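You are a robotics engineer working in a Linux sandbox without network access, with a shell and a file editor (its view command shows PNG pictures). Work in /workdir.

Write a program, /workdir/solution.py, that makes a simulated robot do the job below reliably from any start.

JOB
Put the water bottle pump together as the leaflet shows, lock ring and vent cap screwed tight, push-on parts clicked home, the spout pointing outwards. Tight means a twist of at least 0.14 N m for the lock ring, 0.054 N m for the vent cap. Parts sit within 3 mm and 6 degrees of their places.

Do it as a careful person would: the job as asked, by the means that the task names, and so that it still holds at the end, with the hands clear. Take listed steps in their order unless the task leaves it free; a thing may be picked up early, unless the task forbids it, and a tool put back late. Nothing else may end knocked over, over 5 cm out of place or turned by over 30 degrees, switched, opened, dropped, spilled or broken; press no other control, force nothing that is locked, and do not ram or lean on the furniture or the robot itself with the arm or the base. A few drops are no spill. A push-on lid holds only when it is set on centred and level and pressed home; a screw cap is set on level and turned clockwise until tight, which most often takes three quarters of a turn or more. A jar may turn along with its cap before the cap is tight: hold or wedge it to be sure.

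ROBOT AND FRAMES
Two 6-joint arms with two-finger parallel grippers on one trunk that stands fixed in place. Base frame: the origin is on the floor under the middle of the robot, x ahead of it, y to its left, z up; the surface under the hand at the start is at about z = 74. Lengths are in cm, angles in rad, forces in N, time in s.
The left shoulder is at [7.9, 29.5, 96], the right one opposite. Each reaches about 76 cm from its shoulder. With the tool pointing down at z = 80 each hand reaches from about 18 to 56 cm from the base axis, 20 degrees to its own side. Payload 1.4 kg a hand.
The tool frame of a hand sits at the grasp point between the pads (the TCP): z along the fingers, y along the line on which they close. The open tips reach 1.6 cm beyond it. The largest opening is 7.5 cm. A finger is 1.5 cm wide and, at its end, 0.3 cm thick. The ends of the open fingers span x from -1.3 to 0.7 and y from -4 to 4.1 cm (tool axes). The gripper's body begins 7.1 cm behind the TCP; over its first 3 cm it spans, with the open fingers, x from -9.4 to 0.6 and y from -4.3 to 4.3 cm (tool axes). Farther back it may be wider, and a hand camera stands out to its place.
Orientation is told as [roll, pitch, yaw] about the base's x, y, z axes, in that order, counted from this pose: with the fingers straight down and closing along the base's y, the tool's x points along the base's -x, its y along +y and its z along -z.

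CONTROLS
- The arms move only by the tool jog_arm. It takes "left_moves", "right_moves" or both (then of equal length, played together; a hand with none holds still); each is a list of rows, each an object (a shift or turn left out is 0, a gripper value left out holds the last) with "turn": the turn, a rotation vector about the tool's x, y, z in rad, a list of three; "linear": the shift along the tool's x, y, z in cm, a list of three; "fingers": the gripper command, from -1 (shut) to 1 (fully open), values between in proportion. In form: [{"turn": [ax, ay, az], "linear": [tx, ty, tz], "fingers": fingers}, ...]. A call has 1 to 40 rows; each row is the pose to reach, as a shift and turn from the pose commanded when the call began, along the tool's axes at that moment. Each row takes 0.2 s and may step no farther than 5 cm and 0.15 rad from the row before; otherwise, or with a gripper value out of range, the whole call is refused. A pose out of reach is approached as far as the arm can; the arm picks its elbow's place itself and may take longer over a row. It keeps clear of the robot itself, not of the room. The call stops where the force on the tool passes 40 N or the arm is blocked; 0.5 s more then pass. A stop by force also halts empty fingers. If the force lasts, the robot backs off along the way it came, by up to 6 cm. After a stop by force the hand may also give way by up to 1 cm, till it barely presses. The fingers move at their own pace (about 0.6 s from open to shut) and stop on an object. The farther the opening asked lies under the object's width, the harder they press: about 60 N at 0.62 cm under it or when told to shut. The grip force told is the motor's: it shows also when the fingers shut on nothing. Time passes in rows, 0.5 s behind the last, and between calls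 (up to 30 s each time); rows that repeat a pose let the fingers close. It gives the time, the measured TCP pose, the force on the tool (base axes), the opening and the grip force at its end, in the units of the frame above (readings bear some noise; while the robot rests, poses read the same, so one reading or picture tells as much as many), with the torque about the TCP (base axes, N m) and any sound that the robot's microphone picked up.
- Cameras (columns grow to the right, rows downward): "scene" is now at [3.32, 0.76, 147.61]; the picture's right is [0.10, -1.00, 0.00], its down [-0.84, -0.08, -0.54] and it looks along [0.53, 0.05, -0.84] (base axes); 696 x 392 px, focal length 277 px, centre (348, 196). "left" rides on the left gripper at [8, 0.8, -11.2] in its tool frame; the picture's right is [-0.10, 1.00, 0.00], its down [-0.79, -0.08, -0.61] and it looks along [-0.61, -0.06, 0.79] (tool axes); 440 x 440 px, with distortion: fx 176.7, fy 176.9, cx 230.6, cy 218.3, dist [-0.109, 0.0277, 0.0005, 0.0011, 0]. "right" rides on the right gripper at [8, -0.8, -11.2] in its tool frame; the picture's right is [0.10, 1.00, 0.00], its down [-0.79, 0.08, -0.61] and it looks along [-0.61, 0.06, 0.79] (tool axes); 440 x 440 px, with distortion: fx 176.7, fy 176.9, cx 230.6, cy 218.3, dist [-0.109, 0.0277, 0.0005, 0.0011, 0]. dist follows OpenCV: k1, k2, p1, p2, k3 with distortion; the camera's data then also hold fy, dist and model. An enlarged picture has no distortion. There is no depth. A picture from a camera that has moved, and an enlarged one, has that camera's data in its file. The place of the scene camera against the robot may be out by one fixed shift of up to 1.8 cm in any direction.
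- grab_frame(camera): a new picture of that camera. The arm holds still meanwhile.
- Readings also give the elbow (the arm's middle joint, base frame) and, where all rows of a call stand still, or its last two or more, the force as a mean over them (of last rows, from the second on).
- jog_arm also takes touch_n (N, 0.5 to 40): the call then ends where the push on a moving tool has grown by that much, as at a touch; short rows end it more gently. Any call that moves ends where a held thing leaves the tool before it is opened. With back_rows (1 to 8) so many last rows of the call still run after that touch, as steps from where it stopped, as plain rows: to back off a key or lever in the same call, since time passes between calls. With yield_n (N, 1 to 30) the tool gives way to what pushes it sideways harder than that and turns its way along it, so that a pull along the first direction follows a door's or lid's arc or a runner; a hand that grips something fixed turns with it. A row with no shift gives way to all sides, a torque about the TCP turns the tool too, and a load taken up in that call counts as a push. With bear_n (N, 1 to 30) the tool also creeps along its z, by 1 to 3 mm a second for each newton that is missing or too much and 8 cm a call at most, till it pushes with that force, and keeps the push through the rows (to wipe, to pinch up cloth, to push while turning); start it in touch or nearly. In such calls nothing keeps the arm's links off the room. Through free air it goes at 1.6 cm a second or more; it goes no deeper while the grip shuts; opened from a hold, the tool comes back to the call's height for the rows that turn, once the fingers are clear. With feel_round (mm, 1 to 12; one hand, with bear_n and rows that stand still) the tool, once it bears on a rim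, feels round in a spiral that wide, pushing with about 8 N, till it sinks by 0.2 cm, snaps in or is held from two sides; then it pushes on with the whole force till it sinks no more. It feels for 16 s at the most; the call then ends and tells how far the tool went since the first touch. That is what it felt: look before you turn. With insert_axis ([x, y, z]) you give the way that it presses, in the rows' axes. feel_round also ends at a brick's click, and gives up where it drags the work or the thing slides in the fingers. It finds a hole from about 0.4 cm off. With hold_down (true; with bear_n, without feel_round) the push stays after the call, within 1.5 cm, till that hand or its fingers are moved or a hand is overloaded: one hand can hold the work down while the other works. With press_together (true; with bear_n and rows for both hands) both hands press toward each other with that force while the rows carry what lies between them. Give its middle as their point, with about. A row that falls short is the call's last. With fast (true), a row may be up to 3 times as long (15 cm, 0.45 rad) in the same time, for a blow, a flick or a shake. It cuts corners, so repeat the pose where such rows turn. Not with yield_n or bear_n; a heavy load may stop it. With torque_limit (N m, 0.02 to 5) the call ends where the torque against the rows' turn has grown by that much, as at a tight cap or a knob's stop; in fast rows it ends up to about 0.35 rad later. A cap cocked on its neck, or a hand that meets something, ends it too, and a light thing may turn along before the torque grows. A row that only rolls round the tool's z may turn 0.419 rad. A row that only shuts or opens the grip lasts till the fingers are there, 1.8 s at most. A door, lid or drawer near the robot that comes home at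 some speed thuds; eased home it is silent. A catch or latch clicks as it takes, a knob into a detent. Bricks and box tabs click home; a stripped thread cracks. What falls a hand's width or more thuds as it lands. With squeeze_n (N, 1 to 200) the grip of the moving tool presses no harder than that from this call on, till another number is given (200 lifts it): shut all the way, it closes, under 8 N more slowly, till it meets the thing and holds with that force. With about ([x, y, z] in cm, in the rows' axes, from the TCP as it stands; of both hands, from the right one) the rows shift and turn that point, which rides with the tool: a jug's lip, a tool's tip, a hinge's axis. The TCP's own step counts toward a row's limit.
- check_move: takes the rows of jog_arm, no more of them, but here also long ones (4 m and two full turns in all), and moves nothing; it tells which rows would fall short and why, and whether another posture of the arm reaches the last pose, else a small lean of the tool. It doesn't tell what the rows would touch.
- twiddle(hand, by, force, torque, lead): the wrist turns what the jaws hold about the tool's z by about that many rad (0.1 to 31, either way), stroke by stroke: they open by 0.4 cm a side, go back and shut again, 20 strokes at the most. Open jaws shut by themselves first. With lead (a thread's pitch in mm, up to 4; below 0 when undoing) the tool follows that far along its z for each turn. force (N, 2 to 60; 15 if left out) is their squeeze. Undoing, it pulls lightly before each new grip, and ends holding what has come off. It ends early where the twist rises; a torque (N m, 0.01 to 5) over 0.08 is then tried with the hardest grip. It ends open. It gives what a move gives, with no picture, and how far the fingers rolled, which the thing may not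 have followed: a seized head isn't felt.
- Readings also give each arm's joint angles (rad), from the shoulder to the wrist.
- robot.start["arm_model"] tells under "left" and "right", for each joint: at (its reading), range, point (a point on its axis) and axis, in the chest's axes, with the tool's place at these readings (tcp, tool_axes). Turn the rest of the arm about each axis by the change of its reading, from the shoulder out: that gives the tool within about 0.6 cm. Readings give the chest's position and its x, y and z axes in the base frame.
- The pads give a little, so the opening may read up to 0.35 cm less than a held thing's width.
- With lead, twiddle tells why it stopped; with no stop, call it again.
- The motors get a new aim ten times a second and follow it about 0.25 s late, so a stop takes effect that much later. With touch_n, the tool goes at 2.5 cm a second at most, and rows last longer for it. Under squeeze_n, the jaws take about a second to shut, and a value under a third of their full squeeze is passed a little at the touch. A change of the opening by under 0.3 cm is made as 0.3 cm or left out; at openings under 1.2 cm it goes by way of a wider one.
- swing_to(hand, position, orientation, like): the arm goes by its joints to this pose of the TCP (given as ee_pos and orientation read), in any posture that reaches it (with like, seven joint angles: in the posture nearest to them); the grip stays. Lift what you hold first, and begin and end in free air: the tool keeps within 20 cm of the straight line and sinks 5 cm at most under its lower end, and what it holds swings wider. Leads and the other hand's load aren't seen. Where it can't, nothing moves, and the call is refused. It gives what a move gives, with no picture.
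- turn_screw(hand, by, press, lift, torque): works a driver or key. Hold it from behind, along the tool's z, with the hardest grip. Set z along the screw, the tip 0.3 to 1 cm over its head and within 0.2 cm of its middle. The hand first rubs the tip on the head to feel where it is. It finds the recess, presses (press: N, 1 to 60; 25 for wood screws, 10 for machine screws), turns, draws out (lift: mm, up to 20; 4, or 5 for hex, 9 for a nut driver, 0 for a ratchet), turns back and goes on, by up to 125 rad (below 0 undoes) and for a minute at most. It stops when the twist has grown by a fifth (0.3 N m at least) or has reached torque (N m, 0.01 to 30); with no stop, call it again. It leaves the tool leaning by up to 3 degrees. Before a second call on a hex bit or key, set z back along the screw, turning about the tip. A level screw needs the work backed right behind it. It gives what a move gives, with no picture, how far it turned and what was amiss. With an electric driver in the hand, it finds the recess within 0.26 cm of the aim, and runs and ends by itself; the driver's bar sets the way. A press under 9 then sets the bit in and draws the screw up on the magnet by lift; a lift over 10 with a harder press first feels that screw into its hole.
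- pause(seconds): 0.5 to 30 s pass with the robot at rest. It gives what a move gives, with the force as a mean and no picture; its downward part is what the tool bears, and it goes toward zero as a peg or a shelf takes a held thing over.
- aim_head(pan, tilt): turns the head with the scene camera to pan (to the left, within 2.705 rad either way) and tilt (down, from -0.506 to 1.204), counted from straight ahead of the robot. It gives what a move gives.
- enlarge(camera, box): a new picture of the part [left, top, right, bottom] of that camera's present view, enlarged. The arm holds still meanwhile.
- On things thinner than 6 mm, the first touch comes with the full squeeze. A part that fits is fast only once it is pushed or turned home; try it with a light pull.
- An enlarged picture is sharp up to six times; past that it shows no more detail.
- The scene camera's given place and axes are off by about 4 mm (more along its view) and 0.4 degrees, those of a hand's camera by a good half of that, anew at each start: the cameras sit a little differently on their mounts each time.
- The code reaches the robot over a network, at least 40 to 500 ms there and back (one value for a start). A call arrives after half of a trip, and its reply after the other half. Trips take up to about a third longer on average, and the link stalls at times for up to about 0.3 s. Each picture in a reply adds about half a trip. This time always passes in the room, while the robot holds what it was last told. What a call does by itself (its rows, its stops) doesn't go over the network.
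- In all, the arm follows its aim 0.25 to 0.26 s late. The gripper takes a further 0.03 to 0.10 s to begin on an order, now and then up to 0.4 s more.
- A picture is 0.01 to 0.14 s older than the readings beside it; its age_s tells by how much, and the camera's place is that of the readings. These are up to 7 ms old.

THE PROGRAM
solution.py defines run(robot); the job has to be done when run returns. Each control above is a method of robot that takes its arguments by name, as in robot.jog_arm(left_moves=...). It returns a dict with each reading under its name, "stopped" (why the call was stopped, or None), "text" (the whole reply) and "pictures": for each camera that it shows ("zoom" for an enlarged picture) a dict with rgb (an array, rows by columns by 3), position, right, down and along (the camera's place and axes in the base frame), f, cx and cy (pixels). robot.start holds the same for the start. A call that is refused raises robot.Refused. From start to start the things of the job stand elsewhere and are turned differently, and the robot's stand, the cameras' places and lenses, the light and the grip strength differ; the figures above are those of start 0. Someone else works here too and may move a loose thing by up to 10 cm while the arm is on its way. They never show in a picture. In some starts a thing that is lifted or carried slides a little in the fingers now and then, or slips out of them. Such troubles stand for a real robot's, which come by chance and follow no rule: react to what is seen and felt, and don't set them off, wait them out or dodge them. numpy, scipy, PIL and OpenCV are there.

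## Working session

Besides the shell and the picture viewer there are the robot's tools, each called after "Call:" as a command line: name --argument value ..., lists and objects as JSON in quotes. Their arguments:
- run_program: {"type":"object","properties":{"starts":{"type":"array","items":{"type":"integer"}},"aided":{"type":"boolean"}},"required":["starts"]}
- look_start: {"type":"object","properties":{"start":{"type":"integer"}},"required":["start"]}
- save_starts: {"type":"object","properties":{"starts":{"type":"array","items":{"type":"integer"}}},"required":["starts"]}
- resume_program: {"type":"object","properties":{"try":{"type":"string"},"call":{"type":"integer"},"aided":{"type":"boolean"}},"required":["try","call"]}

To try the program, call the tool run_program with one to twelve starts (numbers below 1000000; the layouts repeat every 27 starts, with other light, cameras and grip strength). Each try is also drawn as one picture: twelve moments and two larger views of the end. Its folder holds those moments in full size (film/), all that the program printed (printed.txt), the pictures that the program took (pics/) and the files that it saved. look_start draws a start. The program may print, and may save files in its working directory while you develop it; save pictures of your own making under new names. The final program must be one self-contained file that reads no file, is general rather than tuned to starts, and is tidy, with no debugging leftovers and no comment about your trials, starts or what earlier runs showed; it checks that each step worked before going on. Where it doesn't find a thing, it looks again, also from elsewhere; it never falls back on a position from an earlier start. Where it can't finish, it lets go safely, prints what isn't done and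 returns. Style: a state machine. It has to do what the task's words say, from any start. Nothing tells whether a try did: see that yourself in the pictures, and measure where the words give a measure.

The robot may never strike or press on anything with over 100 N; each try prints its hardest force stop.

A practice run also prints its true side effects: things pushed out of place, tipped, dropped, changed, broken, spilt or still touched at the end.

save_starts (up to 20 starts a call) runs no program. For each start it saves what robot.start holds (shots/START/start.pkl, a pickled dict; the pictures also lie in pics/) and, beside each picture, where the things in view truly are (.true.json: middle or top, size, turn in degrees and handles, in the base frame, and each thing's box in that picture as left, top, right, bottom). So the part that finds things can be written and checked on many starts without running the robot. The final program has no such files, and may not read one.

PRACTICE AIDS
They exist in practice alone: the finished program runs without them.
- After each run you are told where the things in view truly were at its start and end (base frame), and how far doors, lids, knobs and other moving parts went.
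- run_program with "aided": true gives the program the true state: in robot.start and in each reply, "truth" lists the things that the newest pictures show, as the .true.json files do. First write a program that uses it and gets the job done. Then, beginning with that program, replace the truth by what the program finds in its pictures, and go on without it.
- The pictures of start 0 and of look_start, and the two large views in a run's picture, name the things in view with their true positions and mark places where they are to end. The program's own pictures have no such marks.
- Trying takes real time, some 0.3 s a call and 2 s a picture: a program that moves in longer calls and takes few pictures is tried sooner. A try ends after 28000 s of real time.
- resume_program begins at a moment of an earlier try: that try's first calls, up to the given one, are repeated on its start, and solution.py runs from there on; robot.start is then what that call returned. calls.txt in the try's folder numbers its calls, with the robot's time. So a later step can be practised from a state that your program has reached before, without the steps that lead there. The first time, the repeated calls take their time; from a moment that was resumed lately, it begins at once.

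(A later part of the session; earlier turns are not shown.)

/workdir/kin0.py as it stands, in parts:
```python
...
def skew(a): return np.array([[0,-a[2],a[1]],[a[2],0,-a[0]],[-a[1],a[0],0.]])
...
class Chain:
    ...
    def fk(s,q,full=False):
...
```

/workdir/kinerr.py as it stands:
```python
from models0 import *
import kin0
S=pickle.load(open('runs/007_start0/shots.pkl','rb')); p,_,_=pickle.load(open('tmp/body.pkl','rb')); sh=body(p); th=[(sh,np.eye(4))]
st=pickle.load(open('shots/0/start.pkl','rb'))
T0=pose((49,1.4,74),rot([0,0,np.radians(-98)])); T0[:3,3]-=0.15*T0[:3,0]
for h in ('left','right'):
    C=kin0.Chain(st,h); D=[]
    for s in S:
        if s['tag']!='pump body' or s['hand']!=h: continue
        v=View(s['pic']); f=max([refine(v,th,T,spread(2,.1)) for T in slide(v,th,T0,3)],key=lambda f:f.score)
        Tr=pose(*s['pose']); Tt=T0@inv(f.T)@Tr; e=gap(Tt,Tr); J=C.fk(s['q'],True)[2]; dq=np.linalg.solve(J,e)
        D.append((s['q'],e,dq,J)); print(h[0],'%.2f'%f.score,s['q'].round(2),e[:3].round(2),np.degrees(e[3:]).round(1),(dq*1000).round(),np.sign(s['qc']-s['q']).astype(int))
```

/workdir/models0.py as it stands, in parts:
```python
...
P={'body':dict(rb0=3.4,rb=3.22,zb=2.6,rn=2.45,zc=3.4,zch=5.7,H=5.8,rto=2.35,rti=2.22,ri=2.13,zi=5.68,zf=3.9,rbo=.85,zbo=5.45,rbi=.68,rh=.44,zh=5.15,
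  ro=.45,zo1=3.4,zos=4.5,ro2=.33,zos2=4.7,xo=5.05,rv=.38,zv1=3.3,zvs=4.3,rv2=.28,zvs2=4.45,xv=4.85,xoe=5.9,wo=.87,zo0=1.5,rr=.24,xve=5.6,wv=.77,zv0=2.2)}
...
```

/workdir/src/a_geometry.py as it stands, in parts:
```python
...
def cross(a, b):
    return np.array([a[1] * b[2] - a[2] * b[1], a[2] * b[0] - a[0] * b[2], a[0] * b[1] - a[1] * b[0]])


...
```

View /workdir/tmp/a.png

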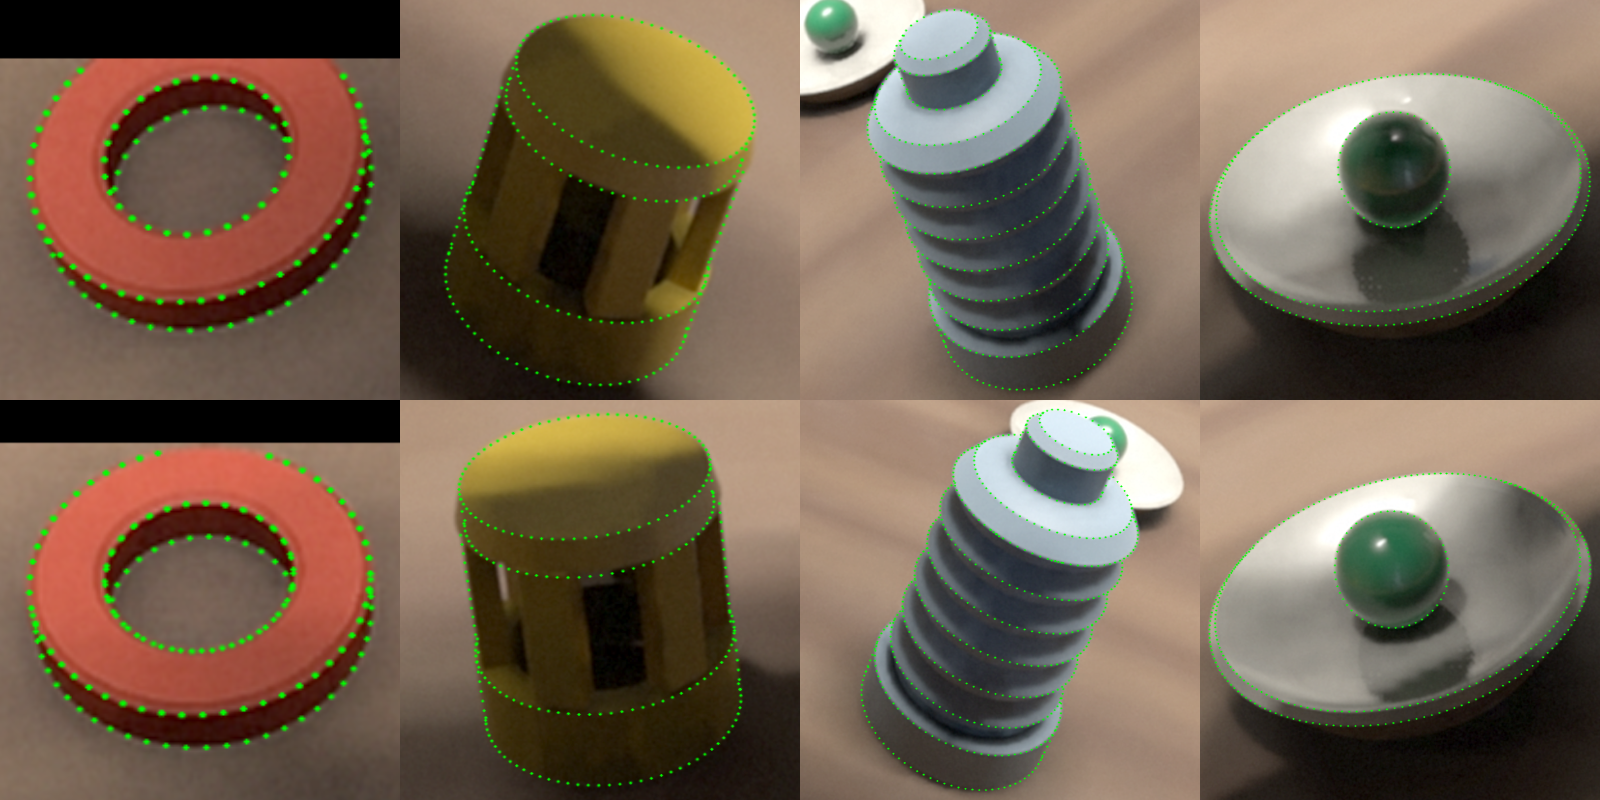

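```bash
cd /workdir; cat >> kinerr.py <<'EOF'
    pickle.dump((D,[ (s['qc']-s['q']) for s in S if s['tag']=='pump body' and s['hand']==h],[s['pose'] for s in S if s['tag']=='pump body' and s['hand']==h]),open(f'tmp/kerr_{h}.pkl','wb'))
EOF
python3 kinerr.py >/dev/null; python3 - <<'EOF'
from lib import *
import kin0
st=pickle.load(open('shots/0/start.pkl','rb'))
for h in ('left','right'):
    D,E,PO=pickle.load(open(f'tmp/kerr_{h}.pkl','rb')); C=kin0.Chain(st,h)
    if h=='left': D.pop(14);E.pop(14);PO.pop(14)
    def feats(k,i):
        q,e,dq,J=D[i]; p,R=PO[i]; P=C.fk(q,True)[3]
        if k=='joint': return J*.03
        if k=='base': 
            M=np.eye(6); M[:3,3:]=-kin0.skew(p-P[0]); return M*np.array([.5,.5,.5,.01,.01,.01])
        if k=='tool': 
            M=np.zeros((6,6)); M[:3,:3]=R; M[3:,3:]=R; return M*np.array([.2,.2,.2,.005,.005,.005])
        if k=='back': return J*np.sign(E[i])*.005
        if k=='grav':
            m=[(P[1]+P[2])/2,(P[2]+P[3])/2,P[4],p-R[:,2]*10]; w=[1.4,1,.8,.9]; first=[1,2,3,5]
            tau=np.array([sum(wi*9.81*J[3:,j]@np.cross(mi-P[j],-EZ)/100 for mi,wi,fi in zip(m,w,first) if fi>=j) for j in range(6)])
            return J*tau*np.array([.003,.003,.003,.01,.01,.01])
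    sig=np.array([.08,.08,.08,.003,.003,.003])
    for ks in (['joint'],['joint','tool'],['joint','base','tool'],['joint','tool','grav'],['joint','tool','back'],['joint','tool','base','grav','back']):
        A=[np.hstack([feats(k,i) for k in ks])/sig[:,None] for i in range(len(D))]; y=[d[1]/sig for d in D]; res=[]
        for i in range(len(D)):
            Ai=np.vstack(A[:i]+A[i+1:]); yi=np.concatenate(y[:i]+y[i+1:]); x=np.linalg.solve(Ai.T@Ai+np.eye(Ai.shape[1]),Ai.T@yi); res.append((y[i]-A[i]@x)*sig)
        res=np.array(res); print(h,ks,'LOO rms',res[:,:3].std(0).round(2),np.degrees(res[:,3:].std(0)).round(2))
    print(x.reshape(-1,6).round(1))
EOF
```

```text
left ['joint'] LOO rms [0.3  0.33 0.22] [0.28 0.42 0.39]
left ['joint', 'tool'] LOO rms [0.31 0.33 0.23] [0.34 0.42 0.37]
left ['joint', 'base', 'tool'] LOO rms [0.18 0.12 0.1 ] [0.26 0.38 0.38]
left ['joint', 'tool', 'grav'] LOO rms [0.25 0.28 0.16] [0.4  0.42 0.37]
left ['joint', 'tool', 'back'] LOO rms [0.26 0.25 0.25] [0.27 0.3  0.22]
left ['joint', 'tool', 'base', 'grav', 'back'] LOO rms [0.15 0.08 0.1 ] [0.21 0.29 0.12]
[[-0.2  0.5  0.1  1.9 -0.4 -0.6]
 [ 1.1  0.6 -0.7  0.7 -0.4  0. ]
 [ 2.7  0.1  0.7  1.1 -0.3  0.1]
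 [ 0.  -0.  -0.1  0.  -0.3 -0.1]
 [-0.5 -0.4  0.2 -0.4 -1.  -1. ]]
right ['joint'] LOO rms [0.21 0.16 0.18] [0.23 0.35 0.49]
right ['joint', 'tool'] LOO rms [0.16 0.11 0.16] [0.23 0.4  0.49]
right ['joint', 'base', 'tool'] LOO rms [0.13 0.09 0.11] [0.17 0.38 0.48]
right ['joint', 'tool', 'grav'] LOO rms [0.14 0.1  0.08] [0.21 0.36 0.5 ]
right ['joint', 'tool', 'back'] LOO rms [0.11 0.08 0.07] [0.23 0.26 0.29]
right ['joint', 'tool', 'base', 'grav', 'back'] LOO rms [0.1  0.07 0.04] [0.13 0.2  0.28]
[[-0.   0.5 -0.1  1.   0.1  1.5]
 [-1.5 -0.1  0.4  0.4 -0.3  0.3]
 [ 1.1 -0.7 -0.1 -0.4 -0.  -0. ]
 [ 0.  -0.1 -0.4 -0.1 -0.  -0.3]
 [-0.5 -0.3 -0.  -0.6 -0.8 -1. ]]
```

```bash
cd /workdir; ls; ls src runs; wc -l src/*.py *.py; cat src/a_geometry.py
```

```text
base0.py
cal_body.py
cal_parts.py
calib.py
exp_common.py
kin0.py
kinerr.py
lib.py
models0.py
mont.py
pics
plot.py
runs
shots
solution.py
src
start0
tmp
runs:
001_start0
003_start0
004_start0
004_start4
005_start4
006_start4
007_start0

src:
a_geometry.py
b_shapes.py
d_fit.py
   96 src/a_geometry.py
  130 src/b_shapes.py
  137 src/d_fit.py
   29 base0.py
   15 cal_body.py
   23 cal_parts.py
   28 calib.py
   53 exp_common.py
   35 kin0.py
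   13 kinerr.py
   26 lib.py
   40 models0.py
   11 mont.py
   10 plot.py
  117 solution.py
  763 total
import cv2
import numpy as np
from scipy import ndimage
from scipy.spatial import ConvexHull
from scipy.spatial.transform import Rotation

# ---------------------------------------------------------------- geometry
# Lengths are in cm and angles in rad. A pose is a 4 x 4 matrix.

EX, EY, EZ = np.eye(3)
DOWN = np.diag([-1.0, 1.0, -1.0])      # tool axes with the fingers straight down
TABLE = 74.0


def norm(v):
    return float(np.sqrt(np.dot(v, v)))


def unit(v):
    return np.asarray(v, float) / max(norm(v), 1e-12)


def cross(a, b):
    return np.array([a[1] * b[2] - a[2] * b[1], a[2] * b[0] - a[0] * b[2], a[0] * b[1] - a[1] * b[0]])


def rot(v):
    """The rotation matrix of a rotation vector."""
    return cv2.Rodrigues(np.array(v, float))[0]


def rotvec(R):
    s = 0.5 * np.array([R[2, 1] - R[1, 2], R[0, 2] - R[2, 0], R[1, 0] - R[0, 1]])
    c = 0.5 * (R[0, 0] + R[1, 1] + R[2, 2] - 1)
    if c < -0.9:
        return Rotation.from_matrix(R[:3, :3]).as_rotvec()
    return unit(s) * np.arctan2(norm(s), c)


def swing(a, b):
    """The shortest rotation that takes direction a to direction b."""
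    c = cross(a, b)
    return rot(unit(c) * np.arctan2(norm(c), np.dot(a, b)))


def pose(t=(0, 0, 0), R=None):
    T = np.eye(4)
    T[:3, 3] = t
    if R is not None:
        T[:3, :3] = R
    return T


def inv(T):
    return pose(-T[:3, :3].T @ T[:3, 3], T[:3, :3].T)


def apply(T, points):
    return np.asarray(points, float) @ T[:3, :3].T + T[:3, 3]


def nudged(T, d):
    """T shifted by d[:3] and turned about its own origin by d[3:], both in the outer frame."""
    return pose(T[:3, 3] + d[:3], rot(d[3:]) @ T[:3, :3])


def gap(A, B):
    """The shift and turn that take pose B to pose A."""
    return np.r_[A[:3, 3] - B[:3, 3], rotvec(A[:3, :3] @ B[:3, :3].T)]


def lifted(T, height):
    return pose(T[:3, 3] + height * EZ, T[:3, :3])


def heading(angle):
    return np.array([np.cos(angle), np.sin(angle), 0.0])


def azimuth(v):
    return float(np.arctan2(v[1], v[0]))


def wrap(angle):
    return (angle + np.pi) % (2 * np.pi) - np.pi


def angle_between(a, b):
    return float(np.arctan2(norm(cross(a, b)), np.dot(a, b)))


def tool_axes(yaw, lean=0.0, towards=None):
    """Tool axes turned by yaw about the vertical, the fingertips then leant towards an azimuth."""
    side = heading((yaw if towards is None else towards) - np.pi / 2)
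    return rot(side * lean) @ rot(EZ * yaw) @ DOWN
```

```bash
cd /workdir; cat src/b_shapes.py src/d_fit.py
```

```text
# ---------------------------------------------------------------- shapes

class Turned:
    """A solid of revolution. The profile (r, z, weight) runs with the material on its left;
    the weight tells how far the circle through that corner is trusted as an edge."""

    def __init__(self, profile, frame=None, outline=1.0, solid=True):
        p = np.array(profile, float)
        self.r, self.z, self.weight = p.T
        self.frame = np.eye(4) if frame is None else frame
        self.outline, self.solid = outline, solid
        d = np.diff(p[:, :2], axis=0)
        self.length = np.hypot(*d.T)
        self.normal = np.c_[d[:, 1], -d[:, 0]] / self.length[:, None]
        n = np.r_[self.normal[:1], self.normal] + np.r_[self.normal, self.normal[-1:]]
        self.corner_normal = n / np.hypot(*n.T)[:, None]

    def edges(self, eye, step):
        """Rows of point, tangent, outward normal and weight for the edges as seen from eye."""
        c = apply(inv(self.frame), eye)
        rows = []
        for r, z, w, (nr, nz) in zip(self.r, self.z, self.weight, self.corner_normal):
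            if w > 0:
                a = np.linspace(0, 2 * np.pi, max(12, int(2 * np.pi * r / step)), endpoint=False)
                co, si, one = np.cos(a), np.sin(a), np.ones_like(a)
                rows.append(np.c_[r * co, r * si, z * one, -si, co, 0 * one, nr * co, nr * si, nz * one, w * one])
        for i, (nr, nz) in enumerate(self.normal):
            if self.outline == 0 or nr < 0.3 or self.length[i] < 0.3:
                continue
            k = (self.r[i] - nz * (c[2] - self.z[i]) / nr) / max(np.hypot(c[0], c[1]), 1e-6)
            if abs(k) < 0.97:
                count = max(1, int(self.length[i] / step))
                s = (np.arange(count)[:, None] + 0.5) / count
                for a in azimuth(c) + np.arccos(k) * np.array([1, -1]):
                    out = heading(a)
                    p0, p1 = (self.r[j] * out + self.z[j] * EZ for j in (i, i + 1))
                    rest = np.r_[unit(p1 - p0), nr * out + nz * EZ, self.outline]
                    rows.append(np.c_[p0 + s * (p1 - p0), np.tile(rest, (count, 1))])
        rows = np.vstack(rows) if rows else np.zeros((0, 10))
        R = self.frame[:3, :3]
        return np.c_[apply(self.frame, rows[:, :3]), rows[:, 3:6] @ R.T, rows[:, 6:9] @ R.T, rows[:, 9]]

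    def hides(self, points, eye):
        if not self.solid:
            return np.zeros(len(points), bool)
        back = inv(self.frame)
        p = apply(back, points)
        d = apply(back, eye) - p
        x, y, z, dx, dy, dz = (v[:, None] for v in (*p.T, *d.T))
        r0, r1, z0, z1 = self.r[:-1], self.r[1:], self.z[:-1], self.z[1:]
        flat = abs(z1 - z0) < 1e-6
        with np.errstate(all="ignore"):
            t = (z0[flat] - z) / dz
            r = np.hypot(x + t * dx, y + t * dy)
            hit = ((t > 0) & (t < 1) & ((r - r0[flat]) * (r - r1[flat]) <= 0)).any(1)
            r0, r1, z0, z1 = r0[~flat], r1[~flat], z0[~flat], z1[~flat]
            slope = (r1 - r0) / (z1 - z0)
            m, dm = r0 + slope * (z - z0), slope * dz
            a, b, c = dx * dx + dy * dy - dm * dm, x * dx + y * dy - m * dm, x * x + y * y - m * m
            root = np.sqrt(b * b - a * c)
            for t in ((-b - root) / a, (-b + root) / a):
                h = z + t * dz
                hit |= ((t > 0) & (t < 1) & ((h - z0) * (h - z1) <= 0)).any(1)
        return hit


class Hull:
    """A convex solid that only hides what lies behind it."""

    def __init__(self, corners):
        self.planes = np.unique(ConvexHull(corners).equations.round(6), axis=0)

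    def edges(self, eye, step):
        return np.zeros((0, 10))

    def hides(self, points, eye):
        a = points @ self.planes[:, :3].T + self.planes[:, 3]
        b = self.planes[:, :3] @ eye + self.planes[:, 3]
        with np.errstate(all="ignore"):
            t = a / (a - b)
        enter = np.where((a > 0) & (b <= 0), t, 0).max(1)
        leave = np.where((a <= 0) & (b > 0), t, 1).min(1)
        return (enter < leave) & ~((a > 0) & (b > 0)).any(1)


class Ball:
    def __init__(self, centre, radius):
        self.centre, self.radius = np.array(centre, float), radius

    def edges(self, eye, step):
        d = eye - self.centre
        R, k = swing(EZ, unit(d)), self.radius / norm(d)
        a = np.linspace(0, 2 * np.pi, max(24, int(2 * np.pi * self.radius / step)), endpoint=False)
        co, si, one = np.cos(a), np.sin(a), np.ones_like(a)
        n = np.c_[co * np.sqrt(1 - k * k), si * np.sqrt(1 - k * k), k * one] @ R.T
        return np.c_[self.centre + self.radius * n, np.c_[-si, co, 0 * one] @ R.T, n, one]

    def hides(self, points, eye):
        d, m = eye - points, self.centre - points
        t = np.clip((m * d).sum(1) / (d * d).sum(1), 0, 1)
        return np.linalg.norm(m - t[:, None] * d, axis=1) < self.radius


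def rod(a, b, radius):
    """The outline of a rounded edge from a to b."""
    a, b = np.array(a, float), np.array(b, float)
    return Turned([(radius, 0, 0), (radius, norm(b - a), 0)], pose(a, swing(EZ, unit(b - a))), solid=False)


def rounded_bar(x0, x1, half, z0, z1, radius):
    """A bar along x with rounded edges, open at x0."""
    x, y, zs = x1 - np.sign(x1) * radius, half - radius, (z0 + radius, z1 - radius)
    rods = [rod((x0, s * y, z), (x, s * y, z), radius) for s in (-1, 1) for z in zs]
    rods += [rod((x, -y, z), (x, y, z), radius) for z in zs]
    rods += [rod((x, s * y, zs[0]), (x, s * y, zs[1]), radius) for s in (-1, 1)]
    corners = np.array([(u, s * y, z) for u in (x0, x) for s in (-1, 1) for z in zs])
    return rods + [Hull(np.vstack([corners + s * radius * e for e in np.eye(3) for s in (-1, 1)]))]


def hidden(things, points, eye):
    """Which points lie behind any of the things, each given as (shape, pose)."""
    out = np.zeros(len(points), bool)
    for shape, T in things:
        back = inv(T)
        p, c = apply(back, points), apply(back, eye)
        for piece in shape:
            out |= piece.hides(p, c)
    return out


# ---------------------------------------------------------------- fitting shapes to pictures

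class View:
    """An undistorted picture with its camera."""

    def __init__(self, picture, frame=None):
        axes = np.array([picture["right"], picture["down"], picture["along"]], float).T
        self.frame = pose(picture["position"], Rotation.from_matrix(axes).as_matrix()) if frame is None else frame
        self.f, self.centre = float(picture["f"]), np.array([picture["cx"], picture["cy"]], float) - 0.5
        self.rgb = np.ascontiguousarray(picture["rgb"])
        self.size = np.array(self.rgb.shape[1::-1])
        r, g, b = cv2.split(cv2.GaussianBlur(self.rgb.astype(np.float32), (0, 0), 0.8))
        self.planes = cv2.merge([(r + g + b) / 3, 1.2 * (r - g), 1.2 * (b - g)])

    @property
    def eye(self):
        return self.frame[:3, 3]

    def project(self, points):
        c = apply(inv(self.frame), points)
        return self.centre + self.f * c[..., :2] / np.maximum(c[..., 2:], 1e-3)

    def ray(self, pixel):
        return self.frame[:3, :3] @ unit(np.r_[(np.asarray(pixel) - self.centre) / self.f, 1])

    def on_plane(self, pixel, z):
        d = self.ray(pixel)
        return self.eye + d * (z - self.eye[2]) / min(d[2], -1e-3)

    def inside(self, pixels, margin=2):
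        return ((pixels > margin) & (pixels < self.size - 1 - margin)).all(-1)

    def sample(self, image, pixels):
        return cv2.remap(image, pixels.astype(np.float32), None, cv2.INTER_LINEAR, borderMode=cv2.BORDER_REPLICATE)


class Outline:
    """The visible edges of some things in a view, and how they move with the first thing's pose."""

    def __init__(self, view, things, screens=(), spacing=5.0):
        origin = things[0][1][:3, 3]
        step = spacing * norm(view.eye - origin) / view.f
        rows = []
        for shape, T in things:
            e = np.vstack([piece.edges(apply(inv(T), view.eye), step) for piece in shape])
            R = T[:3, :3]
            rows.append(np.c_[apply(T, e[:, :3]), e[:, 3:6] @ R.T, e[:, 6:9] @ R.T, e[:, 9]])
        e = np.vstack(rows)
        e = e[view.inside(view.project(e[:, :3]))]
        e = e[~hidden([*things, *screens], e[:, :3] + 0.025 * e[:, 6:9], view.eye)]
        self.points, self.weight = e[:, :3], e[:, 9]
        self.pixels = view.project(self.points)
        t = view.project(self.points + 0.01 * e[:, 3:6]) - self.pixels
        self.along = t / np.maximum(np.linalg.norm(t, axis=1, keepdims=True), 1e-9)
        self.across = np.c_[self.along[:, 1], -self.along[:, 0]]
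        depth = apply(inv(view.frame), self.points)[:, 2:]
        g = np.c_[view.f * self.across, -((self.pixels - view.centre) * self.across).sum(1)] / depth
        g = g @ view.frame[:3, :3].T
        self.jacobian = np.c_[g, np.cross(self.points - origin, g)]

    def find_edges(self, view, reach, keep=5):
        """For each point, the offsets across the outline of the clearest edges, and their clearness."""
        s = np.arange(-reach - 2, reach + 3)
        line = self.pixels[:, None] + s[None, :, None] * self.across[:, None]
        profile = sum(view.sample(view.planes, line + k * self.along[:, None]) for k in (-1.5, 0, 1.5)) / 3
        g = np.linalg.norm(profile[:, 2:] - profile[:, :-2], axis=2) / 2
        left, mid, right = g[:, :-2], g[:, 1:-1], g[:, 2:]
        contrast = mid / (0.02 * profile[:, 2:-2, 0] + 1.2)
        clear = np.where((mid > left) & (mid >= right), contrast ** 2 / (1 + contrast ** 2), 0)
        clear *= np.sqrt(mid / (ndimage.maximum_filter1d(g, 9, axis=1)[:, 1:-1] + 1e-6))
        offset = s[2:-2] + 0.5 * (right - left) / np.maximum(2 * mid - left - right, 1e-6)
        best = np.argsort(-clear, axis=1)[:, :keep]
        return np.take_along_axis(np.clip(offset, -reach, reach), best, 1), np.take_along_axis(clear, best, 1)


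class Fit:
    """A fitted pose, the share of the outline that lies on edges, and the pose's information matrix."""

    def __init__(self, T, score, count, info):
        self.T, self.score, self.count, self.info = T, score, count, info


def spread(shift, tilt, turn=None, axis=EZ):
    """The information matrix of a pose known to within a shift, a tilt of the axis and a turn about it."""
    info = np.zeros((6, 6))
    info[:3, :3] = np.diag(np.ones(3) / np.square(shift))
    along = np.outer(axis, axis)
    info[3:, 3:] = (np.eye(3) - along) / tilt ** 2 + along / (tilt if turn is None else turn) ** 2
    return info


def refine(view, things, T, prior, screens=(), blurs=(5, 2.5, 1.3, 0.9), expected=None):
    """Fits things, given as (shape, pose in the first one's frame), to the picture's edges from pose T."""
    expected = T if expected is None else expected
    fit = Fit(T, 0.0, 0, np.zeros((6, 6)))
    for blur in blurs:
        line = Outline(view, [(shape, T @ at) for shape, at in things], screens)
        if len(line.points) < 10:
            return Fit(T, 0.0, 0, np.zeros((6, 6)))
        offset, clear = line.find_edges(view, int(2.5 * blur) + 2)
        J, d, off = line.jacobian, np.zeros(6), gap(T, expected)
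        for sigma in blur * np.array([1.2, 1, 1, 0.8, 0.8, 0.7, 0.7]):
            miss = offset - (J @ d)[:, None]
            p = clear * np.exp(-0.5 * (miss / sigma) ** 2)
            total = p.sum(1) + 1e-9
            w = line.weight * total / (total + 0.25) / (4 * sigma ** 2)
            info = J.T @ (w[:, None] * J)
            d += np.linalg.solve(info + prior, J.T @ (w * (p * miss).sum(1) / total) - prior @ (off + d))
        T = nudged(T, d)
        near = (clear * np.exp(-0.5 * ((offset - (J @ d)[:, None]) / 1.2) ** 2)).max(1)
        fit = Fit(T, float(near @ line.weight / line.weight.sum()), len(near), info)
    return fit


def slide(view, things, T, reach, screens=(), count=3):
    """The poses within reach of T, across the line of sight, at which the outline meets most edges."""
    line = Outline(view, [(shape, T @ at) for shape, at in things], screens)
    if len(line.points) < 10:
        return []
    if not hasattr(view, "directed"):
        small = cv2.GaussianBlur(view.planes, (0, 0), 1.0)
        gx, gy = (cv2.Sobel(small, cv2.CV_32F, *o, ksize=1) / 2 for o in ((1, 0), (0, 1)))
        level = (0.02 * small[..., 0] + 1.2) ** 2
        xx, xy, yy = ((a * b).sum(2) / level for a, b in ((gx, gx), (gx, gy), (gy, gy)))
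        view.directed = [cv2.GaussianBlur(m / (1 + xx + yy), (0, 0), 1.5)[::2, ::2] for m in (xx - yy, 2 * xy)]
    depth = apply(inv(view.frame), T[:3, 3])[2]
    n = int(np.clip(reach * view.f / depth / 2, 2, 100))
    a, b = (np.pad(m, n) for m in view.directed)
    total = np.zeros((2 * n + 1, 2 * n + 1), np.float32)
    for (u, v), (nx, ny), w in zip((line.pixels / 2).round().astype(int), line.across, line.weight):
        window = np.s_[v:v + 2 * n + 1, u:u + 2 * n + 1]
        total += w * (nx * nx - ny * ny) * a[window] + w * 2 * nx * ny * b[window]
    peaks = np.argwhere(total == ndimage.maximum_filter(total, 7))
    peaks = peaks[np.argsort(-total[tuple(peaks.T)])][:count]
    return [nudged(T, np.r_[view.frame[:3, :2] @ (2.0 * (p[::-1] - n)) * depth / view.f, 0, 0, 0]) for p in peaks]
```

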